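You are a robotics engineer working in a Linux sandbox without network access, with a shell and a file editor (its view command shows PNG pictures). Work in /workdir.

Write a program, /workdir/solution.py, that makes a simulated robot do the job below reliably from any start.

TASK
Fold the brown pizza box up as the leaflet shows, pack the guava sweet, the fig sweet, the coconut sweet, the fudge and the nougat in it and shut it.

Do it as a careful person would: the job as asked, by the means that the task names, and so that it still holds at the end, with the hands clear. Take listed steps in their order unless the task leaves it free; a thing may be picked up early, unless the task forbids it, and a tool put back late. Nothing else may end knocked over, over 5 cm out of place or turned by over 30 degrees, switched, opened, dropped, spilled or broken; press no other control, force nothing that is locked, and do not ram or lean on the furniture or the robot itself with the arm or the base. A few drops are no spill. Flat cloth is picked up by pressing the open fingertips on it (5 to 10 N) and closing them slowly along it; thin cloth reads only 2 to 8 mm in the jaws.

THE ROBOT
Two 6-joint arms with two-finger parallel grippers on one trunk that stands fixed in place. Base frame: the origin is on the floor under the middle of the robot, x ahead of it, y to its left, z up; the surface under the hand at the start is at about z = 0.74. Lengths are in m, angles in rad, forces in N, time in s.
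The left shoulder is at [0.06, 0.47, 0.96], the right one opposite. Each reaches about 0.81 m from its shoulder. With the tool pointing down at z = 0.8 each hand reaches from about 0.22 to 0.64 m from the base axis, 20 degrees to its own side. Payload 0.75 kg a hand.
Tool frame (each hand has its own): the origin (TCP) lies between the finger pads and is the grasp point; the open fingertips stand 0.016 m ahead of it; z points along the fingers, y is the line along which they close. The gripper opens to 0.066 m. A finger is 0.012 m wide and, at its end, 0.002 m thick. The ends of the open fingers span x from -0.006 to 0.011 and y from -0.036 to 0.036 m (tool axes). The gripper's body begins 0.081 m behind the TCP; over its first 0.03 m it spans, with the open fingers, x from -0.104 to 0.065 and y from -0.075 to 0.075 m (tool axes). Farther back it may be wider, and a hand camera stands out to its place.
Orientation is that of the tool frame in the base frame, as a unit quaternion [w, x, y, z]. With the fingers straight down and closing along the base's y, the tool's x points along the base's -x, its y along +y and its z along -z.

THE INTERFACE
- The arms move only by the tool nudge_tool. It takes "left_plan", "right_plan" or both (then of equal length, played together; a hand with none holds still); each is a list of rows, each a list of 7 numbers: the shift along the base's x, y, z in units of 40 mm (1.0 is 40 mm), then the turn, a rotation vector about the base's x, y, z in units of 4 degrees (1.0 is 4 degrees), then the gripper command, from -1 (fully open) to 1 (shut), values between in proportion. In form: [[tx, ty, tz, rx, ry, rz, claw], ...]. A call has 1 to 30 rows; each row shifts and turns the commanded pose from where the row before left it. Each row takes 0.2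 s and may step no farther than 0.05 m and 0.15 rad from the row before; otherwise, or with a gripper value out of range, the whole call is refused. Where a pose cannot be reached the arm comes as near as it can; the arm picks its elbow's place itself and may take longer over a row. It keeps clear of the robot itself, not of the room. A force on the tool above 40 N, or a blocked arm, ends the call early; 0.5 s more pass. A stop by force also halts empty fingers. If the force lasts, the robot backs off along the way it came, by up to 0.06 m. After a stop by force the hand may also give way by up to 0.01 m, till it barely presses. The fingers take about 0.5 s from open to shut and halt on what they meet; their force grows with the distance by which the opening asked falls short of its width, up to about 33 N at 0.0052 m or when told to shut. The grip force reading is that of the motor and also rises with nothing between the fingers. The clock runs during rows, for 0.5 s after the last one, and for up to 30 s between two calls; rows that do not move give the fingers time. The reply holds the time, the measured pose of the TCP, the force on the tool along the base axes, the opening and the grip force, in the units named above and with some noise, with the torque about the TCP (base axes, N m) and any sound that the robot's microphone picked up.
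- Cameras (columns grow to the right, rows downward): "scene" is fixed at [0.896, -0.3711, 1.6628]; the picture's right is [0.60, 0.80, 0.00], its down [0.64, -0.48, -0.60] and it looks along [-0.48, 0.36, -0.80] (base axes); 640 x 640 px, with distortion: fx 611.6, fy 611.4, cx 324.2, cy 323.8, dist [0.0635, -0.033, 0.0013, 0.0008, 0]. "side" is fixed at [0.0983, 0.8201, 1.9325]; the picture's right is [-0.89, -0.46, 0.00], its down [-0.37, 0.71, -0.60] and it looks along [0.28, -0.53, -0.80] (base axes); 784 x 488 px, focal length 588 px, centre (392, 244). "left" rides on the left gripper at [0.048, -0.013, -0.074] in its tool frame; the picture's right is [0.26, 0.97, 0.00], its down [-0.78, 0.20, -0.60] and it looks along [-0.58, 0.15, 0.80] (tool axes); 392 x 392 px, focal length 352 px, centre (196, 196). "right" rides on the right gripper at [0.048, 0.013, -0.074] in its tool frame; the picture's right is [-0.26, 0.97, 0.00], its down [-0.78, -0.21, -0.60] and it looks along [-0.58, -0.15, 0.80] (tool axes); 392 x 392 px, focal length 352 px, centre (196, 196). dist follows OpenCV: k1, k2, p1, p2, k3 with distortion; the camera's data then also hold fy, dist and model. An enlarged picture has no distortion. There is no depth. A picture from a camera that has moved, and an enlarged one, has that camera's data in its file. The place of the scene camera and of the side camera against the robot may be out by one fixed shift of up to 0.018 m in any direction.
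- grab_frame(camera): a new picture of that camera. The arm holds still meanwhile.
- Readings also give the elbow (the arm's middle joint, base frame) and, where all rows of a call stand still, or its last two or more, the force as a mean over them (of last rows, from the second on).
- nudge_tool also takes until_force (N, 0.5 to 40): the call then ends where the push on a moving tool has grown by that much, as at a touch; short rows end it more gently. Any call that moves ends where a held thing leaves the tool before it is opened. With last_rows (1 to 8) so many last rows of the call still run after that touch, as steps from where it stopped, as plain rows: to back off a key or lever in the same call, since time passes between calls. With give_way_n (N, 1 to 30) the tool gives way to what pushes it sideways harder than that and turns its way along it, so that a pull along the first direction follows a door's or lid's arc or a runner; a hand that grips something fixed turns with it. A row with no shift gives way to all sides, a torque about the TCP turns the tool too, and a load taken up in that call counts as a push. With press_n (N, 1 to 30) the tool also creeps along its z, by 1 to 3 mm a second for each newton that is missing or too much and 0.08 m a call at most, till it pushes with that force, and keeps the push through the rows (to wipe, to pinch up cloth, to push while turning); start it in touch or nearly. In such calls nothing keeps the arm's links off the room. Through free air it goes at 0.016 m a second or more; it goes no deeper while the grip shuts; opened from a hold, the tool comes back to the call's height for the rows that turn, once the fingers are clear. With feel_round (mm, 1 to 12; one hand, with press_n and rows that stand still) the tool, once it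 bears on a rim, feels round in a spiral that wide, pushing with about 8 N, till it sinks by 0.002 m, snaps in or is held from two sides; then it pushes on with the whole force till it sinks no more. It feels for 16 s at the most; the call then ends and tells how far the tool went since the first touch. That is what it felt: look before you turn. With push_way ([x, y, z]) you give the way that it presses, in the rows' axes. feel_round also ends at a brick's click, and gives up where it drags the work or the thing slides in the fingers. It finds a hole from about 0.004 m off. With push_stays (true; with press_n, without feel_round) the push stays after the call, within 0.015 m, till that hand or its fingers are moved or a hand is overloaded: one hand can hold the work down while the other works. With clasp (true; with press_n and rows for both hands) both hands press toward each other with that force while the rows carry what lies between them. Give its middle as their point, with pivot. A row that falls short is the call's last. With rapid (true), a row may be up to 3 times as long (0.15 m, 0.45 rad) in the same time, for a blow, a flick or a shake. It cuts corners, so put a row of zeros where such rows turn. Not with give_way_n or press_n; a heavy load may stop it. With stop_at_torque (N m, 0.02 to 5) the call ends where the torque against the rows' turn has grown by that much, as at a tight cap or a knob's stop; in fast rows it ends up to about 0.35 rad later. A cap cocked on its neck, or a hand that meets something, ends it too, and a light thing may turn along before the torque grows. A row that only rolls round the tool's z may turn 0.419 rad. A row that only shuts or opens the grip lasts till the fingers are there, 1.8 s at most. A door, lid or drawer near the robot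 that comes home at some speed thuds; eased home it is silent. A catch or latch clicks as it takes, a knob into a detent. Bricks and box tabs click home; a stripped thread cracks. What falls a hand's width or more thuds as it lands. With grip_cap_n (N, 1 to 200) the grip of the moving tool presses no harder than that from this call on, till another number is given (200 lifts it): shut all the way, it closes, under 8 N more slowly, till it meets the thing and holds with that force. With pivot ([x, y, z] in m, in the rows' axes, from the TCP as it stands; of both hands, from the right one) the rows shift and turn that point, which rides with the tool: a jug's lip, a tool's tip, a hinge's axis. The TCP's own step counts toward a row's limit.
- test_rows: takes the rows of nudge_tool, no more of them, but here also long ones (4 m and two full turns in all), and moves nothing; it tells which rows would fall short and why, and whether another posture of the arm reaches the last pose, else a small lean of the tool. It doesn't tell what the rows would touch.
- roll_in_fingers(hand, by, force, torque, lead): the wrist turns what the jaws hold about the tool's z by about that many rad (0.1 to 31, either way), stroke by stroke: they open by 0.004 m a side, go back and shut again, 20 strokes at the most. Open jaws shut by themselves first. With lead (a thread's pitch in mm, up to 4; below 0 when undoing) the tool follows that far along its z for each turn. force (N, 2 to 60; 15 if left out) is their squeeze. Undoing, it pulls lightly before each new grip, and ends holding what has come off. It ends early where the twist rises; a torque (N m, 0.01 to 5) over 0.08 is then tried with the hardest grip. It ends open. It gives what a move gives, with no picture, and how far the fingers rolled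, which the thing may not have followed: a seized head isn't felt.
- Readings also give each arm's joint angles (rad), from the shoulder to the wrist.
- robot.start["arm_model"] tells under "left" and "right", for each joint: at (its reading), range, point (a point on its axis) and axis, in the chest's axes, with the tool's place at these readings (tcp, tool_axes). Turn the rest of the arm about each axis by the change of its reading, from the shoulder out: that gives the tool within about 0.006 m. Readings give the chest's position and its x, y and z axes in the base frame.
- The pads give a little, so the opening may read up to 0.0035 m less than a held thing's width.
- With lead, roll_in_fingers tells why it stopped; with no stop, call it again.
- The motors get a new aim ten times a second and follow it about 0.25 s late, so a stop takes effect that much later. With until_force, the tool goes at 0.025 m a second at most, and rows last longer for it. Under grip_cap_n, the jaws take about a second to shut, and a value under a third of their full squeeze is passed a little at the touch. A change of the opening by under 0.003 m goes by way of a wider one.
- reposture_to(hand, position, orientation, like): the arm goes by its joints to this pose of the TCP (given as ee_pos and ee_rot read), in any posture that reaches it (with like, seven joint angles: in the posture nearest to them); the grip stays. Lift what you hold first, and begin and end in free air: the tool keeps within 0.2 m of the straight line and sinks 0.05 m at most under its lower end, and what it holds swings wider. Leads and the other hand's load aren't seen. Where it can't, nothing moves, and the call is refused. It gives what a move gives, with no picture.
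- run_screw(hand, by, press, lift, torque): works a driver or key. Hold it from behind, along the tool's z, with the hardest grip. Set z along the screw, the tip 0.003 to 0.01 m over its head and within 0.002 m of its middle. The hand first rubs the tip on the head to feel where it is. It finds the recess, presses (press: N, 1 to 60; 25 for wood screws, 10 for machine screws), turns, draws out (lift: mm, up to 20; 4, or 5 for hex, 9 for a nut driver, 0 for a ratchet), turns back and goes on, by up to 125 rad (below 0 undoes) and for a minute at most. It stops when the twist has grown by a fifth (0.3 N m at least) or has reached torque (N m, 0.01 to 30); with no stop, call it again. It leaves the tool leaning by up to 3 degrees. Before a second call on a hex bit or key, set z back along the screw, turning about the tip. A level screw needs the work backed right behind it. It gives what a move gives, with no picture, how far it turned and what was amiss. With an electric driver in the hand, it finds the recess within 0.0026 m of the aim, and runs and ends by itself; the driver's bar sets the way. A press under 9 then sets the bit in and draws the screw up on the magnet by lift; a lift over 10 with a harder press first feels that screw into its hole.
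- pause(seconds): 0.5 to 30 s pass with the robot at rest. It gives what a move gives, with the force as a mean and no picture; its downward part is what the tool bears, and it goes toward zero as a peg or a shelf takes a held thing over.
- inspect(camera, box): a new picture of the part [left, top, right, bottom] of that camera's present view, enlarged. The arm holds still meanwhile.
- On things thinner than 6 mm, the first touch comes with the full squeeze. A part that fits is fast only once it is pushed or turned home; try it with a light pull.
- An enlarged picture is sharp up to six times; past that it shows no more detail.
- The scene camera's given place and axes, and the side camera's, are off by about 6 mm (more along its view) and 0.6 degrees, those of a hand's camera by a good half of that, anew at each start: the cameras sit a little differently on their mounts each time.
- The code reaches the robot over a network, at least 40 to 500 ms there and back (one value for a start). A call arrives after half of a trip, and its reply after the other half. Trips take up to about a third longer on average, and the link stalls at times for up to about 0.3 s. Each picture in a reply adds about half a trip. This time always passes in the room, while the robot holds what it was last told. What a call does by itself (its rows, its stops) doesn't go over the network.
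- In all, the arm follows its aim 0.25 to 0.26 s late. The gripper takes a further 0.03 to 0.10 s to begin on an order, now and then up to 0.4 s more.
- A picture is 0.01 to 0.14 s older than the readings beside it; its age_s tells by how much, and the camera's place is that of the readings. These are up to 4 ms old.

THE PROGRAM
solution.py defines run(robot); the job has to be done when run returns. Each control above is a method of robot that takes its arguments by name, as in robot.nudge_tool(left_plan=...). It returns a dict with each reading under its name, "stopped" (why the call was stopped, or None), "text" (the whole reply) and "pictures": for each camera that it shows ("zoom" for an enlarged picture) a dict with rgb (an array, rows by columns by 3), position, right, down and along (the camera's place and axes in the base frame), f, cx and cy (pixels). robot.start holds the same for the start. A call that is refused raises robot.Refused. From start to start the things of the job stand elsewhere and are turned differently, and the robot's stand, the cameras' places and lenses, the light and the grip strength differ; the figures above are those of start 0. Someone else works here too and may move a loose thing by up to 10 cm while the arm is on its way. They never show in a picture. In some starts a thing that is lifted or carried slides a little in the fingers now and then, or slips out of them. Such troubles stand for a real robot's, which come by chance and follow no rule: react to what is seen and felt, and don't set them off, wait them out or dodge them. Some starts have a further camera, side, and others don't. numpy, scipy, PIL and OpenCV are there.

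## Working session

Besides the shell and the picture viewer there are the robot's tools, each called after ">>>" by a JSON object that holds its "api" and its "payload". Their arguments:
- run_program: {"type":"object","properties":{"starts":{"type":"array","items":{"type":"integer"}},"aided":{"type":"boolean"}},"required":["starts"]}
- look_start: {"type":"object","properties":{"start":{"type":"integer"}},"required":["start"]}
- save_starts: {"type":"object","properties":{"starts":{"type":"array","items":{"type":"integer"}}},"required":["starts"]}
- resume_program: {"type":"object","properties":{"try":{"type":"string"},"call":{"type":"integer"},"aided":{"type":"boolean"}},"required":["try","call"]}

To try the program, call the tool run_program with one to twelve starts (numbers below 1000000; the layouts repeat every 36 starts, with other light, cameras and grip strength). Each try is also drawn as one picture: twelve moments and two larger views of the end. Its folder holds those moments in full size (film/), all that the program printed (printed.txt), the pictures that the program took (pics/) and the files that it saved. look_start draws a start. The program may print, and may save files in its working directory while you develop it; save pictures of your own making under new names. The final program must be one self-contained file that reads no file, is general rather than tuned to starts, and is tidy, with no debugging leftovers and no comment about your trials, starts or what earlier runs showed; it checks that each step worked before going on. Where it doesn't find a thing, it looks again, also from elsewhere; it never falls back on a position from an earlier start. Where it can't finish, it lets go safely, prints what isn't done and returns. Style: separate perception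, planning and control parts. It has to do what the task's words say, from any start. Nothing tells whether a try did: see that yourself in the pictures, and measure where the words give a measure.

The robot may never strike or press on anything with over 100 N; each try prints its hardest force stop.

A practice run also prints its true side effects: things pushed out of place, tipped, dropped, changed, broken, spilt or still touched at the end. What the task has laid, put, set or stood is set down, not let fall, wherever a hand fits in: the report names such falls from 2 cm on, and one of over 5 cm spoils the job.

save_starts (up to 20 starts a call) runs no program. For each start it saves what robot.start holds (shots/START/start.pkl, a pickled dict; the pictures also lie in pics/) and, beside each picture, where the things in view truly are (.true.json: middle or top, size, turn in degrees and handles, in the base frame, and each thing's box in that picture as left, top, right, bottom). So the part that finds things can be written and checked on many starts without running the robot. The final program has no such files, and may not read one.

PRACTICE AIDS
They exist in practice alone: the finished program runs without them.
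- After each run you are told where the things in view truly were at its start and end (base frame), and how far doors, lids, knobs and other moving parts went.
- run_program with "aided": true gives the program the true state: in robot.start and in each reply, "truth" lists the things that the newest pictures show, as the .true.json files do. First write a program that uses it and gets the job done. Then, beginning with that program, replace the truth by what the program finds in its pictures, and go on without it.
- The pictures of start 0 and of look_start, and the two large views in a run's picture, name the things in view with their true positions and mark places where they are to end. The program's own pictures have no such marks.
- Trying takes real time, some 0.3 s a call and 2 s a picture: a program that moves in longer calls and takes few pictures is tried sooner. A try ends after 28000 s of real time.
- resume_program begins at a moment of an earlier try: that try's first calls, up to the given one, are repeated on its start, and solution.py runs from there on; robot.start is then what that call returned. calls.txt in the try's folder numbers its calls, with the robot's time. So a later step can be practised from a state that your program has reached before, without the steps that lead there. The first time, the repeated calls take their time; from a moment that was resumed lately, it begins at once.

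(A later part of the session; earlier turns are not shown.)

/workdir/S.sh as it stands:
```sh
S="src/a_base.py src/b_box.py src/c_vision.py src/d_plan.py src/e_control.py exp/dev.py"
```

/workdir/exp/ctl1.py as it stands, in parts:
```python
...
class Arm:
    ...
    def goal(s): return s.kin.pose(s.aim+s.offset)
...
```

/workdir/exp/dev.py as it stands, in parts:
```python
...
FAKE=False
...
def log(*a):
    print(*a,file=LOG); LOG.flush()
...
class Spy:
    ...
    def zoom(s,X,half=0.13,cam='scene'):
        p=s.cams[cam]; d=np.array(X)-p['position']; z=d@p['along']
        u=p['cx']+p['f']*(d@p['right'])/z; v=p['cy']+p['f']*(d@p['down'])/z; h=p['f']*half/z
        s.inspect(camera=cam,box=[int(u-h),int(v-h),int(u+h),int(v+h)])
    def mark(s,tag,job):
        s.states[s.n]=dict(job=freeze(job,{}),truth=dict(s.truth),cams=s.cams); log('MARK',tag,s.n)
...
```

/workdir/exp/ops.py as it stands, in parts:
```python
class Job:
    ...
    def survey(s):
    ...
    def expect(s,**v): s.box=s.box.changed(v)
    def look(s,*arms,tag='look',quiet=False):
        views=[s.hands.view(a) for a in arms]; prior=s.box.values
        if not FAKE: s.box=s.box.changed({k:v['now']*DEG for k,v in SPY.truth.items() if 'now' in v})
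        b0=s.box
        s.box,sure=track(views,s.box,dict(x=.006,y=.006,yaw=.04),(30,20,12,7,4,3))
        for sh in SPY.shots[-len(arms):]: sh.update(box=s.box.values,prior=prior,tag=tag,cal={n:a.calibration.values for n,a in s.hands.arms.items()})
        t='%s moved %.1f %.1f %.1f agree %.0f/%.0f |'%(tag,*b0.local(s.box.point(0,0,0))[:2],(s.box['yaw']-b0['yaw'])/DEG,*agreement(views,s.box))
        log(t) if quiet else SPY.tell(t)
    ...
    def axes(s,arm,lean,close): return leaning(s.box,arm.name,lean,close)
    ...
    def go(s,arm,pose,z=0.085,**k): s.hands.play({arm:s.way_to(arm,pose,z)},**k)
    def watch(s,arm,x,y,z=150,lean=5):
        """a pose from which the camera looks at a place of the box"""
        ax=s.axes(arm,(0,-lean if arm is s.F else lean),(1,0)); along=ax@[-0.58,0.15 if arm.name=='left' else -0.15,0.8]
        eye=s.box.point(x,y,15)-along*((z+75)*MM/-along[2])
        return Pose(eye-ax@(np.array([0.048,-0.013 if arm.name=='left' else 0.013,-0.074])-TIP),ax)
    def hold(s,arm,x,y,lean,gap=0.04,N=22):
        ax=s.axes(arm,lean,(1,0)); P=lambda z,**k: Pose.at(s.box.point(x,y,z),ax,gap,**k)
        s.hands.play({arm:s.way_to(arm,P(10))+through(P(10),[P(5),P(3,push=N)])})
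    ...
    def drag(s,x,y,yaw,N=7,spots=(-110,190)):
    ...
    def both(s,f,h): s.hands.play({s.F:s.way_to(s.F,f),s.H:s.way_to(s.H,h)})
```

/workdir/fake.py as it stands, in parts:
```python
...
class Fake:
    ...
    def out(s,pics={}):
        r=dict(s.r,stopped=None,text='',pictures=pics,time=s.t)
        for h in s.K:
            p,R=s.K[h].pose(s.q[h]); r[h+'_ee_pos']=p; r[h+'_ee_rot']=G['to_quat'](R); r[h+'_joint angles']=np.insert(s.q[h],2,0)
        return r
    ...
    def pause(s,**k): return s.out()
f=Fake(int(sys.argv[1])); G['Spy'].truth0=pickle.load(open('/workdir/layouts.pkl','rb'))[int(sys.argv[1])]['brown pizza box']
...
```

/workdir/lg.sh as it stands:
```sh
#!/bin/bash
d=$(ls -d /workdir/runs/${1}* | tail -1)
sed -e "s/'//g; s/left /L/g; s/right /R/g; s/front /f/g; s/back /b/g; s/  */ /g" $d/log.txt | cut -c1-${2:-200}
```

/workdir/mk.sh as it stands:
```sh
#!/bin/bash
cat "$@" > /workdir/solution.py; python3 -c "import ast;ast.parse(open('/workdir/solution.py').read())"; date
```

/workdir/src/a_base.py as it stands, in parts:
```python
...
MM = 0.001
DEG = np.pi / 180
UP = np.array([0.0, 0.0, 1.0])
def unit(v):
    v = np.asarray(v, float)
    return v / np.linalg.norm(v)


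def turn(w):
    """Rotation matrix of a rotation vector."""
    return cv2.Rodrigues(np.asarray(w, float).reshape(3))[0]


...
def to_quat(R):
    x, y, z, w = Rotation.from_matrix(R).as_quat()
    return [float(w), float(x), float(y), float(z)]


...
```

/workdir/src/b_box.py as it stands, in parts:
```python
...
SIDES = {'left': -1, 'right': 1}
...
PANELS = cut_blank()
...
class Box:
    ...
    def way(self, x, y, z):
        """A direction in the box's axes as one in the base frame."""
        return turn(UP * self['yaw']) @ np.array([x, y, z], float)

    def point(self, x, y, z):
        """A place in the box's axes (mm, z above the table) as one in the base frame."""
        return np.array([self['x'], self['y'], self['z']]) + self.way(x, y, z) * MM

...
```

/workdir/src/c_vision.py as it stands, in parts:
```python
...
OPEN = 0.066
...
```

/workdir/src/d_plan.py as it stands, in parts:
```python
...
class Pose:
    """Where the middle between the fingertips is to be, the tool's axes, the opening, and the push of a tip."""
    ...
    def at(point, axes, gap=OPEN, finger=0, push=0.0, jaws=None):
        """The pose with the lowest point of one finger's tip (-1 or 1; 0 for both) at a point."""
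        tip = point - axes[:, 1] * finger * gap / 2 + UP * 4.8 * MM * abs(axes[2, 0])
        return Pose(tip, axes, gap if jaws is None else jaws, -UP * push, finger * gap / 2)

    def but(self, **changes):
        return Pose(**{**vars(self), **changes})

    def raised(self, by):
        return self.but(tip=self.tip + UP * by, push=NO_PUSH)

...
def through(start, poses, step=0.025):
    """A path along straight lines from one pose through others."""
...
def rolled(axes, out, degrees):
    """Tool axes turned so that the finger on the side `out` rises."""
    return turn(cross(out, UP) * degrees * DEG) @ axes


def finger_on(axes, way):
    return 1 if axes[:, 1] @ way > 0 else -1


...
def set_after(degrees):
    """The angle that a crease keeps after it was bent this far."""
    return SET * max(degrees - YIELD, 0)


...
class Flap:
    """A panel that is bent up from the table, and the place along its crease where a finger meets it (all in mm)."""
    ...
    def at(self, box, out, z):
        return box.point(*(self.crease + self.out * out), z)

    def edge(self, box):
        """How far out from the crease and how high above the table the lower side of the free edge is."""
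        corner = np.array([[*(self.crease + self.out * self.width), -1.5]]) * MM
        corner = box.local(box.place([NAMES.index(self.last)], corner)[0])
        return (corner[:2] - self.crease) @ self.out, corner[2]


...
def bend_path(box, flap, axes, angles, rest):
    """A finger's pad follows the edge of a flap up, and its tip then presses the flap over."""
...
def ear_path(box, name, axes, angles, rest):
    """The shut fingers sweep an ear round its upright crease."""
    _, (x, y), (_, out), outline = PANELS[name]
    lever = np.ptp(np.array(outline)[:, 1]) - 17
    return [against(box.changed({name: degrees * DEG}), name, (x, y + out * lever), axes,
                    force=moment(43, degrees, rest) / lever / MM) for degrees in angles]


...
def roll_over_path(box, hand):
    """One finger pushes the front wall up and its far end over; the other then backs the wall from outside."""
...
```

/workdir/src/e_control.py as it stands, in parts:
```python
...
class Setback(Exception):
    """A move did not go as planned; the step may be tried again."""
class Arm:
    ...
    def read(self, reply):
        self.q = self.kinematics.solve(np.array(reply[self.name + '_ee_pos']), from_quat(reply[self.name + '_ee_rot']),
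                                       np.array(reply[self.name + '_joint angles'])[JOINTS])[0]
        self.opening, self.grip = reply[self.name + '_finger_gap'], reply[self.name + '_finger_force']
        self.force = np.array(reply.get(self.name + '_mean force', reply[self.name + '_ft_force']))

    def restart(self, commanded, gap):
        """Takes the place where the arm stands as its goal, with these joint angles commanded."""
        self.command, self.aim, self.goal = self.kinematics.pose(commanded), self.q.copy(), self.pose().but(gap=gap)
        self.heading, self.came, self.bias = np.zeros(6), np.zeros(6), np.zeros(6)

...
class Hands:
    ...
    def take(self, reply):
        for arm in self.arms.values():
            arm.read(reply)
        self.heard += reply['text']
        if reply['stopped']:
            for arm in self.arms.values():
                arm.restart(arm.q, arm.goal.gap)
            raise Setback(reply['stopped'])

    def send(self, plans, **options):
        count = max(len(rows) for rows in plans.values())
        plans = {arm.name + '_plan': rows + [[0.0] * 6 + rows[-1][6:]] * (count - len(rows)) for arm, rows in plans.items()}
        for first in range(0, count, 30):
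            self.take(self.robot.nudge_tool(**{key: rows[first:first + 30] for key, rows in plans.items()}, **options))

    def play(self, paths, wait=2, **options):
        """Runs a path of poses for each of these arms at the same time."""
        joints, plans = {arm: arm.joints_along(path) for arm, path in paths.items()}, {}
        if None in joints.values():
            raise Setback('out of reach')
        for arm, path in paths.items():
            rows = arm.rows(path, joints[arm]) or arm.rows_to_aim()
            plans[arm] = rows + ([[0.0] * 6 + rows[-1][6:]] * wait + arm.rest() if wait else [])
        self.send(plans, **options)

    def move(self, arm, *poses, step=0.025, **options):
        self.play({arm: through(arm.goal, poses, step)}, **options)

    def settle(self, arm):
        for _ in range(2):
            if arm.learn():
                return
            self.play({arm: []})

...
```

```bash
cd /workdir && ./lg.sh 023_start30 260 | tail -28; cat exp/e15.py; cat exp/e14.py; cat exp/e9.py
```

```text
ONE Llid wing step 0.75 N 25 bias 6 press None | g56.8 F15,21 a4.7 | g56.2 F15,22 a15.1
 pre moved 1.9 -0.4 -0.5 agree 79/87 |
ONE Llid wing step 0.75 N 18 bias 0 press 15 | g55.8 F9,14 a5.3 | g55.1 F8,16 a16.3
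 resync 0.9 s
 pre moved 1.6 -0.6 -0.0 agree 79/87 |
ONE Rlid wing step 2.5 N 18 bias 0 press None | g51.1 F6,25 a4.4 | g37.8 F-3,19 a0.2
 pre moved 3.4 -0.4 -0.7 agree 73/79 |
ONE Rlid wing step 0.75 N 18 bias 0 press None | g51.6 F4,23 a4.6 | g35.3 F-4,19 a0.2
 pre moved 4.2 0.7 -0.7 agree 73/80 |
ONE Rlid wing step 2.5 N 26 bias 0 press None | g50.5 F4,32 a3.8 | g36.8 F-5,24 a0.2
 pre moved 4.5 1.4 -0.7 agree 63/80 |
TEXT #175 Rhand out of reach, approached as far as the arm can: row 2 (row 2: the arm would meet the robots body; short by 0.005 m and 0.017 rad)
TEXT #177 Rhand out of reach, approached as far as the arm can: row 1 (row 1: the arm would meet the robots body; short by 0.028 m and 0.035 rad)
ONE Rlid wing step 0.75 N 26 bias 0 press None | g0.0 F-1,3 a0.3 | g0.0 F4,2 a0.0
 pre moved -1.0 -0.6 0.4 agree 75/85 |
TEXT #186 Rhand out of reach, approached as far as the arm can: row 1 (row 1: the arm would meet the robots body; short by 0.023 m and 0.017 rad)
ONE Rlid wing step 0.75 N 18 bias 6 press None | g0.0 F-4,9 a-0.2 | g0.2 F3,7 a-0.1
 pre moved 0.2 0.3 0.0 agree 5/84 |
TEXT #195 Rhand out of reach, approached as far as the arm can: row 1 (row 1: the arm would meet the robots body; short by 0.011 m and 0.035 rad)
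ONE Rlid wing step 0.75 N 25 bias 6 press None | g41.6 F7,21 a0.0 | g0.0 F0,9 a-0.0
TEXT #198 Rhand out of reach, approached as far as the arm can: row 3 (row 3: the arm would meet the robots body; short by 0.005 m and 0.017 rad)
TEXT #199 Rhand out of reach, approached as far as the arm can: row 1 (row 1: the arm would meet the robots body; short by 0.009 m and 0.052 rad)
 pre moved -2.9 0.7 1.5 agree 14/82 |
TEXT #203 stops so far: 1, the hardest at 46 N
TEXT #203 stopped in row 1 (Rhand): the force on the tool passed its limit at 46 N (the readings are from after the stop); the commanded pose is now the measured one
STOPPED #203 stopped in row 1 (Rhand): the force on the tool passed its limit at 46 N (the readings are from after the stop); the commanded pose is now the measured one
SETBACK Rlid wing (0.75, 18, 0, 15) stopped in row 1 (Rhand): the force
 resync 0.9 s
def ang(name): return SPY.truth.get(name,{'now':0})['now']
def where(j,arm,flap):
    p=arm.pose(); o=j.box.way(*flap.out,0); k=finger_on(p.axes,o); t=[j.box.local(p.tip+p.axes[:,1]*s*p.gap/2) for s in(k,-k)]
    return 'u%.1f z%.1f/%.1f g%.1f f%.1f'%((t[0][:2]-flap.crease)@flap.out-flap.width,t[0][2],t[1][2],p.gap*1000,arm.grip)
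def one(j,arm,flap,r0,cap,N=14,top=27):
    h=j.hands; o=j.box.way(*flap.out,0); ax=j.axes(arm,(0,0),flap.out); k=finger_on(ax,o); g0=min(OPEN,(flap.width+21)*MM)
    def O(z,push=0.0,jaws=None): return Pose.at(flap.at(j.box,flap.edge(j.box)[0]+2.5,z),rolled(ax,o,r0),g0,k,push,jaws).but(finger=0.0)
    j.go(arm,O(7),z=0.05,grip_cap_n=200); h.settle(arm); j.look(arm,tag='  pre',quiet=True)
    h.move(arm,O(3),O(-0.5,N),wait=0); a=where(j,arm,flap); tq=np.array(SPY.r[arm.name+'_ft_torque'])@cross(o,UP)
    h.play({arm:[O(-0.5,N,0)]},grip_cap_n=cap,wait=0); b=where(j,arm,flap); g=arm.opening
    def I(r,g,n):
        u=flap.edge(j.box)[0]-0.5-g/MM
        return Pose.at(flap.at(j.box,u,2.2)+UP*max(0,g*np.sin(-r*DEG)-0.0027),rolled(ax,o,r),g-0.003*(max(r,0)/30)**2,-k,n,0).but(finger=-k*g/2*np.clip((r-r0)/3,0,1))
    h.play({arm:[I(r,g,N+(r-r0)) for r in r0+0.3*np.arange(1,13)]},wait=0); b+=' | '+where(j,arm,flap)+' a%.1f'%ang(flap.last); g=arm.opening
    h.play({arm:[I(r,g,N+5) for r in (2,5,9,13,18,23,top)]},wait=0); c=where(j,arm,flap); top=[ang(flap.name),ang(flap.last)]
    last=arm.goal; g=min(OPEN,arm.opening+0.005)
    h.play({arm:[last.but(push=last.push/2),last.raised(0.003).but(gap=g),last.raised(0.02).but(gap=g)]},wait=0)
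    h.move(arm,O(40),grip_cap_n=200); j.look(arm,tag='  post',quiet=True)
    log('ONE',flap.name,'r0 %.1f cap %d tq %.1f |'%(r0,cap,tq),a,'|',b,'|',c,top,'SET',ang(flap.last))
def main(robot):
    global JOB
    JOB=j=Job(robot); h=j.hands; x0=SPY.truth0['centre'][0] if FAKE else SPY.truth['box']['centre'][0]; j.survey(); F,H=j.F,j.H
    j.drag(0.395,0.07,np.pi); robot.mark('dragged',j); cap=10 if x0>0.434 else 13 if x0<0.35 else 16
    for arm,flap in ((F,Flap('left side',-55)),(F,Flap('right side',-30)),(F,Flap('wall top',0,'inner wall')),(H,Flap('left lid wing',255)),(H,Flap('right lid wing',255)),(H,Flap('lid flap',0))):
        if flap.name=='left lid wing': j.go(F,j.watch(F,0,-100))
        for r0 in (-3.2,-3.8):
            try: one(j,arm,flap,r0,cap)
            except Setback as e:
                log('SETBACK',flap.name,str(e)[:60]); h.move(arm,arm.pose().raised(0.03).but(gap=OPEN)); j.look(arm,tag='  post',quiet=True)
            if FAKE or ang(flap.last)>4: break
def ang(name): return SPY.truth.get(name,{'now':0})['now']
def spot(j,arm,flap):
    p=arm.pose(); o=j.box.way(*flap.out,0); k=finger_on(p.axes,o); t=j.box.local(p.tip+p.axes[:,1]*k*p.gap/2)
    return (t[:2]-flap.crease)@flap.out-flap.width,t[2]-4.8*abs(p.axes[2,0])
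def lift(j,arm,flap,lean,roll,top,gap=OPEN,P_=11):
    h=j.hands; w=flap.width
    def P(u,z,down=0,push=0,t=0):
        o=j.box.way(*flap.out,0); ax=rolled(j.axes(arm,lean,flap.out),o,roll); c,s=np.cos(t*DEG),np.sin(t*DEG)
        return Pose.at(flap.at(j.box,(w+u)*c,z+(w+u)*s),ax,gap,finger_on(ax,o)).but(push=-UP*down-(o*c+UP*s)*push+(UP*c-o*s)*moment(flap.length,t,0)/w/MM)
    j.go(arm,P(4,8),z=0.07); h.settle(arm); j.look(arm,tag='  pre',quiet=True)
    h.move(arm,P(3,3),P(3,-1.5,10),wait=0); a=spot(j,arm,flap); z=a[1]; msg='u%.1f z%.1f'%a
    for push in (P_,P_+3):
        h.play({arm:[P(1,z,5,push/2),P(-1,z,4,push)]},wait=0); b=spot(j,arm,flap); msg+=' | u%.1f z%.1f'%b
        if b[0]<0.7: break
    u=min(b[0],0)-1
    h.play({arm:[P(u,z,2,P_),P(u,z,0,P_)]+[P(u,z,0,P_,t) for t in np.r_[2,4,7,np.arange(11,top+1,5)]]},wait=0)
    log('LIFT',flap.name,msg,'| u%.1f z%.1f'%spot(j,arm,flap),'ang',ang(flap.name),ang(flap.last))
    h.play({arm:[P(u,z,0,P_/2,top),P(u,z,0,0,top-6),P(8,z,0,0,top-12)]},wait=0)
    j.expect(**{flap.name:set_after(top)*DEG}); j.look(arm,tag='  lifted',quiet=True); log('   SET',ang(flap.name),ang(flap.last))
def bend(j,arm,flap,lean,goal,extra=0):
    h=j.hands; now=min(j.box[flap.name]/DEG,88); o=j.box.way(*flap.out,0)
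    def path(a,b,step,rest): return bend_path(j.box,flap,rolled(j.axes(arm,lean,flap.out),o,-3),np.linspace(a,b,int(abs(b-a)/step)+2),rest)
    p=path(now,goal,7,now); start=p[0].but(tip=p[0].tip+o*0.006+UP*0.001); p+=[p[-1].but(push=p[-1].push+unit(p[-1].push)*extra)]
    h.play({arm:through(arm.goal,[start.but(tip=start.tip+UP*0.012),start],0.012)+p}); top=ang(flap.name)
    back=path(goal,max(now,set_after(goal)-10),20,set_after(goal))
    h.play({arm:back+through(back[-1],[back[-1].raised(0.04)])}); j.expect(**{flap.name:set_after(goal)*DEG}); j.look(arm,tag='  bent',quiet=True); log('   BENT',top,'SET',ang(flap.name))
def fold(j,arm,flap,lean,goal,extra=0):
    for t in range(3):
        try:
            if flap.edge(j.box)[1]<4.5: lift(j,arm,flap,lean,-3,41)
            if flap.edge(j.box)[1]>=4.5: return bend(j,arm,flap,lean,goal,extra)
        except Setback as e:
            log('SETBACK',flap.name,str(e)[:60]); j.hands.move(arm,arm.pose().raised(0.03).but(gap=OPEN)); j.look(arm,tag='  post',quiet=True)
def main(robot):
    global JOB
    JOB=j=Job(robot); h=j.hands; j.survey(); F,H=j.F,j.H
    j.drag(0.39,0.05,np.pi); robot.mark('dragged',j)
    for s,name in ((-1,'left side'),(1,'right side')):
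        j.go(F,j.watch(F,s*60,-60,110,15)); j.hold(H,-s*45,25,(0,35),0.0,20)
        fold(j,F,Flap(name,-20),(0,-20),150,6)
    j.both(j.watch(F,0,-60),j.watch(H,0,170)); j.look(F,H,tag='SIDES'); robot.mark('sides',j)
    j.hold(H,0,40,(0,35),0.066,18)
    for side,s in SIDES.items():
        j.ear(F,side+' front ear',(0,-12),160); j.go(F,j.watch(F,s*50,-90,100,0)); j.look(F,H,tag='AFTER ear')
    j.both(j.watch(F,0,-60),j.watch(H,0,170)); j.hold(F,0,-20,(0,-30),0.05,18)
    for side,s in SIDES.items():
        j.ear(H,side+' back ear',(0,12),160); j.go(H,j.watch(H,s*50,90,100,0)); j.look(F,H,tag='AFTER ear')
    j.both(j.watch(F,0,-60),j.watch(H,0,170)); j.look(F,H,tag='EARS'); robot.zoom(j.box.point(0,0,0),0.2); robot.mark('ears',j)
def main(robot):
    global JOB
    JOB=j=Job(robot); F,H=j.F,j.H; h=j.hands
    j.drag(0.385,0.06,np.pi)
    for s,name in ((-1,'left side'),(1,'right side')):
        j.pinch(F,Flap(name,-55),(0,-5))
        j.hold(H,-s*35,30,(0,35))
        j.bend(F,Flap(name,-25),(0,-20),150,8)
        j.both(j.watch(F,s*50,-40),j.watch(H,s*50,170)); j.look(F,H,tag='AFTER '+name)
    robot.mark('sides',j)
    j.hold(H,0,32,(0,35),0.066)
    for side,s in SIDES.items():
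        j.ear(F,side+' front ear',(0,-12),160); j.go(F,j.watch(F,s*50,-90,100,0)); j.look(F,H,tag='AFTER ear')
    j.both(j.watch(F,0,-60),j.watch(H,0,170)); j.hold(F,0,-20,(0,-30),0.05)
    for side,s in SIDES.items():
        j.ear(H,side+' back ear',(0,12),160); j.go(H,j.watch(H,s*50,90,100,0)); j.look(F,H,tag='AFTER ear')
    j.both(j.watch(F,0,-60),j.watch(H,0,170)); j.look(F,H,tag='EARS'); robot.zoom(j.box.point(0,0,0),0.2); robot.mark('ears',j)
    j.go(H,j.watch(H,0,230))
    j.pinch(F,Flap('wall top',0,'inner wall'),(0,0),3,32); robot.mark('front pinched',j)
    j.hold(H,0,35,(0,32),0.026)
    p=roll_over_path(j.box,F.name); o=j.box.way(0,-1,0)
    j.go(F,p[0].but(tip=p[0].tip+o*0.007)); h.settle(F); j.look(F,tag='  pre-roll'); p=roll_over_path(j.box,F.name)
    for k in range(0,len(p),4):
        h.play({F:p[max(k-3,0):k+1]},wait=0); j.rep('  roll %d'%k,F); robot.tell('     ')
        if k in(20,28): robot.zoom(j.box.point(0,-90,30),0.1)
    h.play({F:[p[-1].but(gap=0)]*3}); j.rep('  shut',F); robot.tell('     '); robot.zoom(j.box.point(0,-90,30),0.1)
    h.play({F:[p[-1].but(gap=0.03)]*3}); j.expect(**dict.fromkeys(('front wall','wall top','inner wall'),np.pi/2))
    j.both(j.watch(F,0,-60),j.watch(H,0,120)); j.look(F,H,tag='FRONT'); robot.zoom(j.box.point(0,0,0),0.2); robot.mark('front',j)
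```

```bash
cd /workdir && cat src/c_vision.py; cat fake.py
```

```text
# ---------------------------------------------------------------- perception

TABLE = 0.74
OPEN = 0.066
FINGER = np.array([(7.9, 0.6, 16.2), (-1.7, 0.6, 16.2), (-16.3, 0.6, -53), (23.8, 25.9, -53), (7.9, 1.5, 16.2)]) * MM


class Picture:
    """A picture without distortion, the colours that matter in it, and the camera's place."""

    def __init__(self, data):
        rgb, self.f = np.ascontiguousarray(data['rgb']), float(data['f'])
        self.centre = np.array([data['cx'], data['cy']]) - 0.5
        if 'dist' in data:
            lens, plain = (np.array([[self.f, 0, self.centre[0]], [0, fy, self.centre[1]], [0, 0, 1]])
                           for fy in (data.get('fy', self.f), self.f))
            rgb = cv2.undistort(rgb, lens, np.array(data['dist'], float), None, plain)
        self.size = np.array(rgb.shape[1::-1])
        self.position = np.array(data['position'], float)
        self.axes = Rotation.from_matrix(np.stack([data['right'], data['down'], data['along']], 1)).as_matrix()
        self.rgb = cv2.GaussianBlur(rgb.astype(np.float32), (0, 0), 0.8) + 4
        red, green, blue = cv2.split(self.rgb)
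        self.card_light = np.log(np.maximum(2 * red - green, 20))
        smooth = cv2.GaussianBlur(self.rgb, (0, 0), 1.2)
        self.redness, self.blueness = np.log(smooth[..., 0] / smooth[..., 1]), np.log(smooth[..., 2] / smooth[..., 1])
        self.table = (self.redness < -0.04) & (self.blueness < -0.09)
        self.card = ((self.redness > np.where(smooth[..., 0] < 85, 0.11, 0.03)) & (self.redness < 0.5)
                     & (self.blueness < -0.09) & (self.blueness > -0.6))
        other = cv2.morphologyEx((~self.table & ~self.card).astype(np.uint8), cv2.MORPH_OPEN, np.ones((7, 7)))
        self.hidden = cv2.dilate(other, np.ones((7, 7))) > 0

    def pixels(self, points):
        seen = (points - self.position) @ self.axes
        return self.centre + self.f * seen[..., :2] / np.maximum(seen[..., 2:], 1e-3)

    def inside(self, uv, margin=2):
        return ((uv >= margin) & (uv <= self.size - 1 - margin)).all(-1)

    def at(self, image, uv):
        uv = np.clip(uv, -1, 2000).astype(np.float32).reshape(-1, uv.shape[-2], 2)
        return cv2.remap(image.astype(np.float32), uv[..., 0], uv[..., 1], cv2.INTER_LINEAR,
                         borderMode=cv2.BORDER_REPLICATE)

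    def on_level(self, uv, z):
        """Where the rays through these pixels meet a level plane."""
        rays = np.c_[(uv - self.centre) / self.f, np.ones(len(uv))] @ self.axes.T
        return self.position + rays * (z - self.position[2]) / np.minimum(rays[:, 2:], -1e-3)


def normals_in(picture, points, along, outward):
    """The pixels of points on edges, and the edges' outward normals in the picture."""
    uv = picture.pixels(points)
    tangent = picture.pixels(points + along * MM) - uv
    normal = tangent[:, ::-1] * [1, -1] / (np.linalg.norm(tangent, axis=1)[:, None] + 1e-9)
    return uv, normal * np.sign(((picture.pixels(points + outward * MM) - uv) * normal).sum(1))[:, None]


def falls_across(picture, image, uv, normal, reach):
    """By how much the image falls along each normal, pixel by pixel from -reach to reach."""
    steps = np.arange(-reach - 1.0, reach + 2)
    profile = picture.at(image, uv[:, None] + normal[:, None] * steps[:, None])
    return profile[:, :-2] - profile[:, 2:]


def strongest(falls):
    """Offset and strength of the best edge in each row, near ones preferred."""
    reach = falls.shape[1] // 2
    offsets, rows = np.arange(-reach, reach + 1), np.arange(len(falls))
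    best = np.clip((falls * (1 - 0.5 * (offsets / reach) ** 2)).argmax(1), 1, 2 * reach - 1)
    before, peak, after = falls[rows, best - 1], falls[rows, best], falls[rows, best + 1]
    fine = np.clip(0.5 * (before - after) / np.minimum(before - 2 * peak + after, -1e-6), -0.5, 0.5)
    return offsets[best] + fine, np.where((peak >= before) & (peak >= after), peak, 0)


class Edges:
    """The cut edges of a box that a picture should show, and where it does show them."""

    def __init__(self, picture, box, reach, panels=None):
        self.picture = picture
        R, t = box.frames()
        keep = np.ones(len(SHEET.owner), bool) if panels is None else np.isin(SHEET.owner, [NAMES.index(n) for n in panels])
        owner, points = SHEET.owner[keep], SHEET.points[keep].copy()
        face, outward = R[owner][:, :, 2], np.einsum('nij,nj->ni', R[owner], SHEET.outward[keep])
        to_eye = picture.position - box.place(owner, points)
        distance = np.linalg.norm(to_eye, axis=1)
        facing = (face * to_eye).sum(1) / distance
        points[:, 2] = np.sign(facing) * CARD / 2
        places = box.place(owner, points)
        uv, normal = normals_in(picture, places, np.cross(face, outward), outward)
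        hits = box.hits(picture.position, places + outward * MM)
        hits[owner, np.arange(len(owner))] = np.inf
        seen = ((np.abs(facing) > 0.12) & picture.inside(uv, 3) & (hits.min(0) > 1 - 0.003 / distance)
                & (picture.at(picture.hidden, uv)[0] < 0.5))
        either = (np.isfinite(hits.min(0)) & ((outward * to_eye).sum(1) < 0.1 * distance))[seen]
        self.owner, self.points, self.normal, uv = owner[seen], points[seen], normal[seen], uv[seen]
        self.spacing = np.minimum(picture.f * 0.004 / distance[seen] / 6, 1)
        self.offset = self.strength = np.zeros(0)
        if seen.any():
            falls = falls_across(picture, picture.card_light, uv, self.normal, reach)
            self.offset, self.strength = strongest(np.where(either[:, None], 1.5 * np.abs(falls), falls))
        self.uv = uv + self.normal * self.offset[:, None]
        self.found = self.strength > 0.08
        if seen.any():
            self.found &= (picture.at(picture.hidden, self.uv)[0] < 0.5) & picture.inside(self.uv)
            self.found &= picture.at(picture.card, self.uv - 3 * self.normal)[0] > 0.4

    def misses(self, box):
        """How far, in pixels, the box's edges lie from those found."""
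        misses = ((self.picture.pixels(box.place(self.owner, self.points)) - self.uv) * self.normal).sum(1)
        return misses[self.found]


class Fingers:
    """The outlines of a hand's own fingers in its picture; they tell how the camera sits on the hand."""

    def __init__(self, view, reach):
        lines = []
        for s in (-1, 1):
            y = s * (view.opening / MM / 2 + 0.6)
            for a, b, out, part in (((7.9, y, 16.2), (-1.7, y, 16.2), (0, 0, 1), np.linspace(0.2, 0.8, 5)),
                                    ((-1.7, y, 16.2), (-9.1, y, -18.8), (-1, 0, 0), np.linspace(0.05, 1, 8)),
                                    ((7.9, y + s * 0.9, 16.2), (12.5, y + s * 8.1, -3.8), (1, 0, 0.3), np.linspace(0.1, 1, 7))):
                a, b = np.array(a) * MM, np.array(b) * MM
                lines += [[a + (b - a) * u, unit(b - a), out] for u in part]
        self.view = view
        self.points, along, outward = np.array(lines).transpose(1, 0, 2)
        p, R = view.tool
        uv, self.normal = normals_in(view, p + self.points @ R.T, along @ R.T, outward @ R.T)
        light, colour = view.rgb.max(2), view.rgb.max(2) - view.rgb.min(2)
        dark = -np.clip(np.maximum(light - 54, 0) / 50 + np.maximum(colour / 20 - 0.25, 0), 0, 1.2)
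        offset, strength = strongest(falls_across(view, dark, uv, self.normal, reach))
        self.uv, self.found = uv + self.normal * offset[:, None], (strength > 0.25) & view.inside(uv)

    def misses(self):
        p, R = self.view.tool
        return ((self.view.pixels(p + self.points @ R.T) - self.uv) * self.normal).sum(1)[self.found]


class Calibration:
    """How an arm and its camera truly sit: joint zeros, give under the arm's weight, the camera's mount."""

    SPREAD = np.r_[[0.02, 0.03, 0.03, 0.04, 0.05, 0.05], [0.003, 0.003], [0.003] * 3, [0.004] * 3]

    def __init__(self, kinematics):
        self.kinematics, self.values = kinematics, np.zeros(14)

    def joint_errors(self, q):
        errors = self.values[:6].copy()
        errors[1:3] += self.values[6:8] * self.kinematics.weight_torques(q)[1:3]
        return errors


class HandView(Picture):
    """A picture of a hand's camera, placed by the arm's calibration."""

    def __init__(self, data, calibration, q, opening):
        super().__init__(data)
        self.calibration, self.q, self.opening = calibration, q.copy(), opening
        p, R = calibration.kinematics.pose(q)
        self.mount = (self.position - p) @ R, R.T @ self.axes
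        self.place()
        fingers = np.zeros(self.hidden.shape, np.uint8)
        for s in (-1, 1):
            corners = (FINGER + [0, opening / 2, 0]) * [1, s, 1]
            uv = self.pixels(self.tool[0] + corners @ self.tool[1].T)
            cv2.fillConvexPoly(fingers, cv2.convexHull(np.clip(uv, -3000, 3000).astype(np.int32)), 1)
        self.hidden |= cv2.dilate(fingers, np.ones((9, 9))) > 0

    def place(self):
        values = self.calibration.values
        self.tool = p, R = self.calibration.kinematics.pose(self.q + self.calibration.joint_errors(self.q))
        self.position, self.axes = p + R @ (self.mount[0] + values[8:11]), R @ turn(values[11:]) @ self.mount[1]


def robust_fit(misses, x, prior, spread, scale, rounds=3):
    """Gauss-Newton with outliers weighed down and a Gaussian prior; gives the values and their spread."""
    x = np.array(x, float)
    for _ in range(rounds):
        r = misses(x)
        J = np.stack([(misses(x + 1e-5 * e) - r) / 1e-5 for e in np.eye(len(x))], 1)
        weights = 1 / (1 + (r / scale) ** 2) ** 2 / (3 * scale) ** 2
        normal = J.T @ (J * weights[:, None]) + np.diag(1 / spread ** 2)
        x -= np.linalg.solve(normal, J.T @ (weights * r) + (x - prior) / spread ** 2)
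    return x, np.sqrt(np.diag(np.linalg.inv(normal)))


def calibrate(views, box, reaches):
    """Fits the arms' calibrations and the flat blank's place to hand pictures of it."""
    arms = list({id(view.calibration): view.calibration for view in views}.values())
    names = ['x', 'y', 'z', 'yaw']

    def apply(x):
        for i, arm in enumerate(arms):
            if (arm.values != x[4 + 14 * i:18 + 14 * i]).any():
                arm.values = x[4 + 14 * i:18 + 14 * i].copy()
                for view in views:
                    if view.calibration is arm:
                        view.place()
        return box.changed(dict(zip(names, x)))

    def misses(x):
        blank = apply(x)
        return np.concatenate([e.misses(blank) for e in edges] + [f.misses() for f in fingers])

    x = np.r_[[box[n] for n in names], np.concatenate([arm.values for arm in arms])]
    prior = np.r_[x[:2], TABLE, x[3], np.zeros(14 * len(arms))]
    spread = np.r_[0.03, 0.03, 0.001, 0.1, np.tile(Calibration.SPREAD, len(arms))]
    for reach in reaches:
        edges = [Edges(view, apply(x), reach) for view in views]
        fingers = [Fingers(view, min(reach, 25)) for view in views]
        x, _ = robust_fit(misses, x, prior, spread, reach / 2.5, 2)
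    return apply(x)


def agreement(views, box, panels=None, reach=3):
    """How many of the box's edge points the pictures bear out, and how many they should show."""
    edges = [Edges(view, box, reach, panels) for view in views]
    return (sum(e.spacing[e.found & (np.abs(e.offset) < reach - 0.6)].sum() for e in edges),
            sum(e.spacing.sum() for e in edges))


def with_children(name):
    return [name] + [child for other in NAMES if PANELS[other][0] == name for child in with_children(other)]


def sweep(views, box, name, angles):
    """The box with one crease at the angle that the pictures bear out best."""
    scores = []
    for angle in angles:
        edges = [Edges(view, box.changed({name: angle}), 4, with_children(name)) for view in views]
        scores.append(sum((e.spacing * (np.minimum(e.strength / 0.25, 1) * e.found
                                        * (1 - (e.offset / 5) ** 2) - 0.35)).sum() for e in edges))
    return box.changed({name: angles[int(np.argmax(scores))]})


def track(views, box, spreads, reaches):
    """Fits the named values of the box to the pictures; gives it and how sure each value is."""
    names = list(spreads)
    x = prior = np.array([box[n] for n in names])
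    for reach in reaches:
        edges = [Edges(view, box.changed(dict(zip(names, x))), reach) for view in views]
        x, sure = robust_fit(lambda x: np.concatenate([e.misses(box.changed(dict(zip(names, x)))) for e in edges]),
                             x, prior, np.array(list(spreads.values())), reach / 2.5, 2)
    return box.changed(dict(zip(names, x))), dict(zip(names, sure))


class Plan:
    """The table seen from above, as a grid."""

    CORNER, CELL, SHAPE = np.array([0.0, -0.8]), 0.004, (230, 400)

    def __init__(self):
        cells = np.stack(np.meshgrid(*map(np.arange, self.SHAPE), indexing='ij'), -1)
        self.xy = self.CORNER + cells * self.CELL

    def of(self, picture, image, z=TABLE):
        """An image of a picture laid on the table, and which cells the picture shows."""
        points = np.concatenate([self.xy, np.full((*self.SHAPE, 1), z)], -1)
        uv = picture.pixels(points)
        seen = picture.inside(uv) & ((points - picture.position) @ picture.axes[:, 2] > 0.05)
        return picture.at(image, uv) * seen, seen


PLAN = Plan()


def find_blank(pictures):
    """The flat blank's rough place, and the part of its area that the pictures bear out."""
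    evidence = np.zeros(PLAN.SHAPE, np.float32)
    for picture in pictures:
        evidence += PLAN.of(picture, (picture.card & ~picture.hidden) * 1.0 - picture.table)[0]
    evidence = np.clip(evidence, -1.5, 1.5)
    reach = np.arange(-90, 91) * PLAN.CELL
    around, best = np.stack(np.meshgrid(reach, reach, indexing='ij'), -1), (-np.inf, None)
    for yaw in np.arange(0, 360, 3) * DEG:
        axes = turn(UP * yaw)[:2, :2]
        inside = (SHEET.panel_at(around @ axes + [0, 0.085]) != 255).astype(np.float32)
        shape = (2 * inside - cv2.dilate(inside, cv2.getStructuringElement(cv2.MORPH_ELLIPSE, (21, 21)))) / inside.sum()
        scores = cv2.filter2D(evidence, -1, shape, borderType=cv2.BORDER_CONSTANT)
        cell = np.unravel_index(scores.argmax(), PLAN.SHAPE)
        if scores[cell] > best[0]:
            best = scores[cell], Box(*(PLAN.xy[cell] - axes @ [0, 0.085]), TABLE, yaw)
    return best[1], float(best[0])
"""dry run of solution.py against an ideal kinematic robot (catches crashes and reach problems)"""
import sys,os,pickle,numpy as np
os.makedirs('/tmp/fake',exist_ok=True); src=open('/workdir/solution.py').read(); os.chdir('/tmp/fake')
G={'__name__':'sol'}; exec(compile(src,'solution.py','exec'),G)
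G['FAKE']=True; G['Arm'].STIFFNESS=G['Arm'].STIFFNESS*1e6; G['Arm'].FRICTION=G['Arm'].FRICTION*0; G['Arm'].SAG=G['Arm'].SAG*0
from scipy.spatial import cKDTree
def cuboid(lo,hi,step=8):
    g=np.stack(np.meshgrid(*[np.linspace(a,b,int((b-a)/step)+2) for a,b in zip(lo,hi)],indexing='ij'),-1).reshape(-1,3)
    return g[(np.isclose(g,lo)|np.isclose(g,hi)).any(1)]/1000
def body(h,gap):
    c=-14 if h=='left' else 14; g=gap*500
    parts=dict(rails=cuboid((-30,-75,-100),(30,75,-81)),blob=cuboid((-104,-21,-135),(-30,21,-85)),cube=cuboid((43,c-11,-93),(65,c+11,-71),5),wrist=cuboid((-30,-30,-220),(30,30,-100),12),
      carriage=np.r_[cuboid((-16,g,-81),(24,g+26,-53)),cuboid((-16,-g-26,-81),(24,-g,-53))],finger=(G['finger_outline'](gap,(-1,1))+G['TIP'])[::3])
    return np.concatenate(list(parts.values())),np.concatenate([[k]*len(v) for k,v in parts.items()])
def check(s,worst):
    P={}
    for h in s.K:
        arm=G['JOB'].hands.arms[h]; p,R=s.K[h].pose(s.q[h]+arm.calibration.joint_errors(s.q[h])); pts,names=body(h,s.r[h+'_finger_gap']); P[h]=(p+pts@R.T,names)
    def note(key,d,limit):
        if d<limit and d<worst.get(key,9): worst[key]=d
    d,i=cKDTree(P['left'][0]).query(P['right'][0]); k=d.argmin(); note('hands %s-%s'%(P['left'][1][i[k]],P['right'][1][k]),d[k],0.02)
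    R,t=G['JOB'].box.frames()
    for h,(X,names) in P.items():
        d=np.maximum(X[:,0]-0.18,np.maximum(X[:,2]-0.833,0.79-X[:,2])); k=d.argmin(); note('%s %s-platform'%(h,names[k]),d[k],0.012)
        m=names!='finger'; note(h+' body-table',X[m,2].min()-0.74,0.030)
        note(h+' reach',0.606-np.linalg.norm(s.K[h].chain(s.q[h])[2][4]-G['SHOULDERS'][h]),0.025)
        for n,name in enumerate(G['NAMES']):
            L=(X[m]-t[n])@R[n]; on=G['SHEET'].panel_at(L[:,:2])==n
            if on.any(): k=np.abs(L[on,2]).argmin(); note('%s %s-%s'%(h,names[m][on][k],name),abs(L[on,2][k]),0.008)
class Fake:
    class Refused(Exception): pass
    def __init__(s,k):
        s.start=pickle.load(open(f'/workdir/shots/{k}/start.pkl','rb')); s.r={a:b for a,b in s.start.items()}; s.t=0
        s.K={h:G['Kinematics'](s.start['arm_model'][h],np.array([0,0,.96])) for h in('left','right')}
        s.q={h:np.array(s.start[h+'_joint angles'])[G['JOINTS']] for h in s.K}; s.cmd={h:s.K[h].pose(s.q[h]) for h in s.K}
        if len(sys.argv)>2:
            st=pickle.load(open(f'/workdir/runs/{sys.argv[2]}/state.pkl','rb'))[int(sys.argv[3])]['job']['hands']['arms']
            for h in s.K: s.q[h]=st[h]['aim']; s.cmd[h]=s.K[h].pose(s.q[h])
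            old=G['Spy'].resume
            def resume(spy,*a):
                j=old(spy,*a)
                for h,arm in j.hands.arms.items(): arm.command=s.cmd[h]; arm.friction=arm.friction*0; arm.bias=arm.bias*0
                return j
            G['Spy'].resume=resume
    def out(s,pics={}):
        r=dict(s.r,stopped=None,text='',pictures=pics,time=s.t)
        for h in s.K:
            p,R=s.K[h].pose(s.q[h]); r[h+'_ee_pos']=p; r[h+'_ee_rot']=G['to_quat'](R); r[h+'_joint angles']=np.insert(s.q[h],2,0)
        return r
    def nudge_tool(s,**k):
        worst={}
        for i in range(max(len(k.get(h+'_plan',[])) for h in s.K)):
            if i and hasattr(G.get('JOB'),'box'): check(s,worst)
            for h in [h for h in s.K if h+'_plan' in k]:
                row=k[h+'_plan'][i]
                p,R=s.cmd[h]; s.cmd[h]=(p+np.array(row[:3])*.04,G['turn'](np.array(row[3:6])*4*np.pi/180)@R); q=s.K[h].solve(*s.cmd[h],s.q[h])[0]
                if abs(q[4])<0.2 or np.abs(q-s.q[h]).max()>0.35: G['log']('SING/JUMP',h,(q*100).round())
                s.q[h]=q; s.r[h+'_finger_gap']=(1-row[6])*.033
        now={a:round(b*1000) for a,b in worst.items()}; worst={a:b for a,b in worst.items() if now[a]<getattr(s,'seen',{}).get(a,99)}; s.seen=now
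        if worst: G['log']('NEAR',G['SPY'].n+1,{a:round(b*1000) for a,b in worst.items()})
        s.t+=0.7+0.2*max(len(k.get(h+'_plan',[])) for h in s.K); return s.out()
    def grab_frame(s,camera):
        d=dict(s.start['pictures'][camera]); d['rgb']=d['rgb']*0
        if camera in s.K:
            p0,R0=np.array(s.start[camera+'_ee_pos']),G['from_quat'](s.start[camera+'_ee_rot']); p,R=s.K[camera].pose(s.q[camera])
            d['position']=p+R@R0.T@(d['position']-p0)
            for a in('right','down','along'): d[a]=R@R0.T@d[a]
        s.t+=0.3; return dict(text='',stopped=None,pictures={camera:d})
    def inspect(s,**k): return dict(text='',stopped=None,pictures={})
    def test_rows(s,**k): return dict(text='',stopped=None,pictures={})
    def pause(s,**k): return s.out()
f=Fake(int(sys.argv[1])); G['Spy'].truth0=pickle.load(open('/workdir/layouts.pkl','rb'))[int(sys.argv[1])]['brown pizza box']
try: G['run'](f)
finally:
    last=''
    for l in open('log.txt'):
        if l.startswith(('NEAR','SING')): print(last[:28].ljust(28),l.strip()[:200]); last=''
        elif 'moved' in l: last=l.split('moved')[0].strip()
    print('time',f.t,'calls',G['SPY'].n)
```

```bash
cd /workdir && python3 - <<'E'
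import re
s=open('src/e_control.py').read()
s=s.replace("""        self.heard += reply['text']
        if reply['stopped']:
            for arm in self.arms.values():
                arm.restart(arm.q, arm.goal.gap)
            raise Setback(reply['stopped'])
""","""        self.heard += reply['text']
        if reply['stopped'] or 'out of reach' in reply['text']:
            for arm in self.arms.values():
                arm.restart(arm.q, arm.goal.gap)
            raise Setback(reply['stopped'] or 'a hand fell short')

    def regain(self, rise):
        \"\"\"Lifts both hands off what they touch and makes their commanded poses known again.\"\"\"
        for _ in range(3):
            try:
                self.play({arm: through(arm.goal, [arm.goal.raised(rise).but(gap=min(arm.opening + 0.004, OPEN))], 0.012)
                           for arm in self.arms.values()})
                for arm in self.arms.values():
                    p, R = arm.command
                    self.take(self.robot.reposture_to(hand=arm.name, position=p.tolist(), orientation=to_quat(R),
                                                      like=np.insert(arm.q, 2, 0).tolist()))
                return
            except (Setback, self.robot.Refused):
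                rise /= 2
        raise Setback('the hands are stuck')
""")
open('src/e_control.py','w').write(s)
s=open('fake.py').read()
s=s.replace("    def pause(s,**k): return s.out()","    def pause(s,**k): return s.out()\n    def reposture_to(s,**k): return s.out()")
open('fake.py','w').write(s)
E
cat > exp/job.py <<'E'


def ang(name): return SPY.truth.get(name,{'now':0})['now']
def angs(*names): return '/'.join('%.0f'%ang(n) for n in names)
FRONT=('front wall','wall top','inner wall')
class Job2(Job):
    def pinch(j,arm,flap,top=27,N=14,N2=20,bias=6,r0=-3.3):
        h=j.hands; ax=j.axes(arm,(0,0),flap.out); o=j.box.way(*flap.out,0); k=finger_on(ax,o); g0=min(OPEN,(flap.width+21)*MM)
        def O(z,push=0.0,jaws=None): return Pose.at(flap.at(j.box,flap.edge(j.box)[0]+2.5,z),rolled(ax,o,r0),g0,k,push,jaws).but(finger=0.0)
        j.go(arm,O(7),z=0.07,grip_cap_n=200); h.settle(arm); j.look(arm,tag='  pre',quiet=True)
        h.move(arm,O(3),O(-0.5,N),wait=0); h.play({arm:[O(-0.5,N,0)]},grip_cap_n=10,wait=0); g=g1=arm.opening
        def I(r,g,n,b):
            u=flap.edge(j.box)[0]-0.5-g/MM
            return Pose.at(flap.at(j.box,u,2.2)+UP*max(0,g*np.sin(-r*DEG)-0.0027),rolled(ax,o,r),g-0.003*(max(r,0)/30)**2,-k,n,0).but(finger=-k*g/2*np.clip((r-r0)/3,0,1),push=-UP*n-o*b)
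        if FAKE: g=g1=(flap.width+10)*MM
        msg='g%.1f'%(g*1000)
        for rs in (None,np.linspace(0,9,7)[1:],np.linspace(9,top,int((top-9)/2.5)+1)[1:]):
            if not FAKE and arm.opening<max(g1-0.005,(flap.width+1)*MM): msg+=' LOST'; break
            if rs is None: h.play({arm:[I(r0*(1-u),g,N+(N2-N)*u,bias*u) for u in np.arange(1,11)/10]},wait=0); g=g if FAKE else arm.opening
            else: h.play({arm:[I(r,g,N2,bias) for r in rs]},wait=0)
            msg+=' | g%.1f F%.0f,%.0f a%s'%(arm.opening*1000,arm.force@o,arm.force[2],angs(*{flap.name,flap.last}))
        last=arm.goal; g=min(OPEN,arm.opening+0.005)
        h.play({arm:[last.but(push=last.push/2),last.raised(0.003).but(gap=g),last.raised(0.02).but(gap=g)]},wait=0)
        h.move(arm,O(45),grip_cap_n=200); j.expect(**{flap.last:12*DEG}); j.look(arm,tag='  post',quiet=True)
        log('PINCH',flap.name,msg,'SET',angs(*{flap.name,flap.last}))
    def tried(j,f,*a,**k):
        try: f(*a,**k); return True
        except Setback as e:
            log('SETBACK',f.__name__,str(e)[:70]); j.hands.regain(0.04); j.look(j.F,j.H,tag='  regained'); return False
    def raise_edge(j,arm,flap,**k):
        for t in range(5):
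            if flap.edge(j.box)[1]>4.5: return
            j.tried(j.pinch,arm,flap,**k)
        raise RuntimeError('no lift')
    def bend(j,arm,flap,lean,goal,extra=0):
        h=j.hands; now=min(j.box[flap.name]/DEG,88); o=j.box.way(*flap.out,0)
        def path(a,b,step,rest): return bend_path(j.box,flap,rolled(j.axes(arm,lean,flap.out),o,-3),np.linspace(a,b,int(abs(b-a)/step)+2),rest)
        start=lambda: (lambda p: p.but(tip=p.tip+o*0.006+UP*0.001))(path(now,goal,7,now)[0])
        j.go(arm,start(),z=0.07); h.settle(arm); j.look(arm,tag='  pre-bend',quiet=True)
        p=path(now,goal,7,now); p+=[p[-1].but(push=p[-1].push+unit(p[-1].push)*extra)]
        h.play({arm:[start()]+p}); top=ang(flap.name); F=arm.force
        back=path(goal,max(now,set_after(goal)-10),20,set_after(goal))
        h.play({arm:back+through(back[-1],[back[-1].raised(0.04)])}); j.expect(**{flap.name:set_after(goal)*DEG}); j.look(arm,tag='  bent',quiet=True); log('BENT',flap.name,'goal',goal,'top',top,'F',F,'SET',ang(flap.name))
    def ear(j,arm,name,lean,goal):
        h=j.hands; now=j.box[name]/DEG; wall=PANELS[name][0]
        def path(a,b,step,rest): return ear_path(j.box,name,j.axes(arm,lean,(1,0)),np.linspace(a,b,int(abs(b-a)/step)+2),rest)
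        j.go(arm,path(now-14,goal,10,now)[0],z=0.07); h.settle(arm); j.look(arm,tag='  pre-ear',quiet=True)
        p=path(now-14,goal,10,now); msg=''
        for part in (p[:len(p)//2],p[len(p)//2:-3],p[-3:]):
            h.play({arm:part},wait=0); msg+=' '+angs(name,wall)
        back=path(goal,set_after(goal)-8,20,set_after(goal))
        h.play({arm:back+through(back[-1],[back[-1].raised(0.04)])}); j.expect(**{name:set_after(goal)*DEG}); j.look(arm,tag='  swept',quiet=True); log('EAR',name,'goal',goal,msg,'SET',angs(name,wall))
    def sides(j):
        F,H=j.F,j.H
        for s,name in ((-1,'left side'),(1,'right side')):
            j.both(j.watch(F,s*60,-60,110,15),j.watch(H,0,230)); j.raise_edge(F,Flap(name,-55 if s<0 else -30))
            for t in range(3):
                if j.box[name]>75*DEG: break
                j.go(F,j.watch(F,s*60,-60,110,15)); j.hold(H,-s*45,25,(0,35),0.0,20); j.tried(j.bend,F,Flap(name,-20),(0,-20),150,6)
        j.both(j.watch(F,0,-60),j.watch(H,0,170)); j.look(F,H,tag='SIDES')
    def ears(j):
        F,H=j.F,j.H
        j.hold(H,0,40,(0,35),0.066,18)
        for side,s in SIDES.items(): j.tried(j.ear,F,side+' front ear',(0,-12),160)
        j.both(j.watch(F,0,-60),j.watch(H,0,170)); j.hold(F,0,-20,(0,-30),0.05,18)
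        for side,s in SIDES.items(): j.tried(j.ear,H,side+' back ear',(0,12),160)
        j.both(j.watch(F,0,-60),j.watch(H,0,170)); j.look(F,H,tag='EARS')
    def front(j):
        F,H,h=j.F,j.H,j.hands
        j.hold(H,0,35,(0,32),0.026)
        p=roll_over_path(j.box,F.name); o=j.box.way(0,-1,0)
        j.go(F,p[0].but(tip=p[0].tip+o*0.007)); h.settle(F); j.look(F,tag='  pre-roll',quiet=True); p=roll_over_path(j.box,F.name)
        for k in range(0,len(p),4):
            h.play({F:p[max(k-3,0):k+1]},wait=0); log('  roll',k,angs(*FRONT),'ears',angs('left front ear','right front ear'),'sides',angs('left side','right side'),'F',F.force@turn(UP*j.box['yaw']),'g%.1f'%(F.opening*1000))
            if k in(16,24,32): SPY.zoom(j.box.point(0,-90,30),0.12)
        h.play({F:[p[-1].but(gap=0)]*3}); log('  shut',angs(*FRONT),'g%.1f'%(F.opening*1000)); SPY.zoom(j.box.point(0,-90,30),0.12)
        h.play({F:[p[-1].but(gap=0.03)]*3}); j.expect(**dict.fromkeys(FRONT,np.pi/2))
        j.both(j.watch(F,0,-60),j.watch(H,0,120)); j.look(F,H,tag='FRONT')
def guarded(f):
    def main(robot):
        try: f(robot)
        except Exception as e:
            import traceback; log('CRASH',traceback.format_exc()[-700:])
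            if FAKE: raise
    return main
E
cat > exp/e17.py <<'E'
@guarded
def main(robot):
    global JOB
    JOB=j=Job2(robot); h=j.hands; j.survey(); F,H=j.F,j.H
    j.drag(0.392,0.05,np.pi); robot.mark('dragged',j)
    j.sides(); robot.mark('sides',j)
    j.ears(); robot.zoom(j.box.point(0,0,0),0.2); robot.mark('ears',j)
    j.go(H,j.watch(H,0,230)); j.raise_edge(F,Flap('wall top',0,'inner wall'),top=35); robot.mark('front pinched',j)
    j.tried(j.front); robot.zoom(j.box.point(0,0,0),0.2); robot.mark('front',j)
E
. ./S.sh; ./mk.sh $S exp/ops.py exp/job.py exp/e17.py; python3 fake.py 27
```

```text
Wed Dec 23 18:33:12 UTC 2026
after drag                   SING/JUMP left [ 68. 102.  68.   3. 149. -89.]
                             NEAR 35 {'left reach': 18}
pre                          NEAR 39 {'left reach': 22}
                             NEAR 43 {'left reach': 20}
post                         SING/JUMP left [ 64.  78. 107.   7. 130. -95.]
                             NEAR 45 {'left reach': 16}
pre-bend                     NEAR 49 {'hands rails-blob': 18}
pre-bend                     NEAR 67 {'hands rails-blob': 18}
pre-ear                      NEAR 77 {'hands blob-blob': 13}
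                             NEAR 79 {'hands blob-blob': 13}
pre-ear                      NEAR 84 {'hands blob-blob': 14}
                             NEAR 86 {'hands blob-blob': 14}
pre-ear                      NEAR 93 {'hands blob-blob': 15}
                             NEAR 95 {'right reach': 22, 'hands blob-blob': 15}
pre-ear                      NEAR 100 {'hands blob-blob': 15}
                             NEAR 102 {'hands blob-blob': 15}
pre-roll                     NEAR 134 {'hands rails-blob': 18}
                             NEAR 138 {'hands rails-blob': 14}
time 248.50000000000017 calls 141
```

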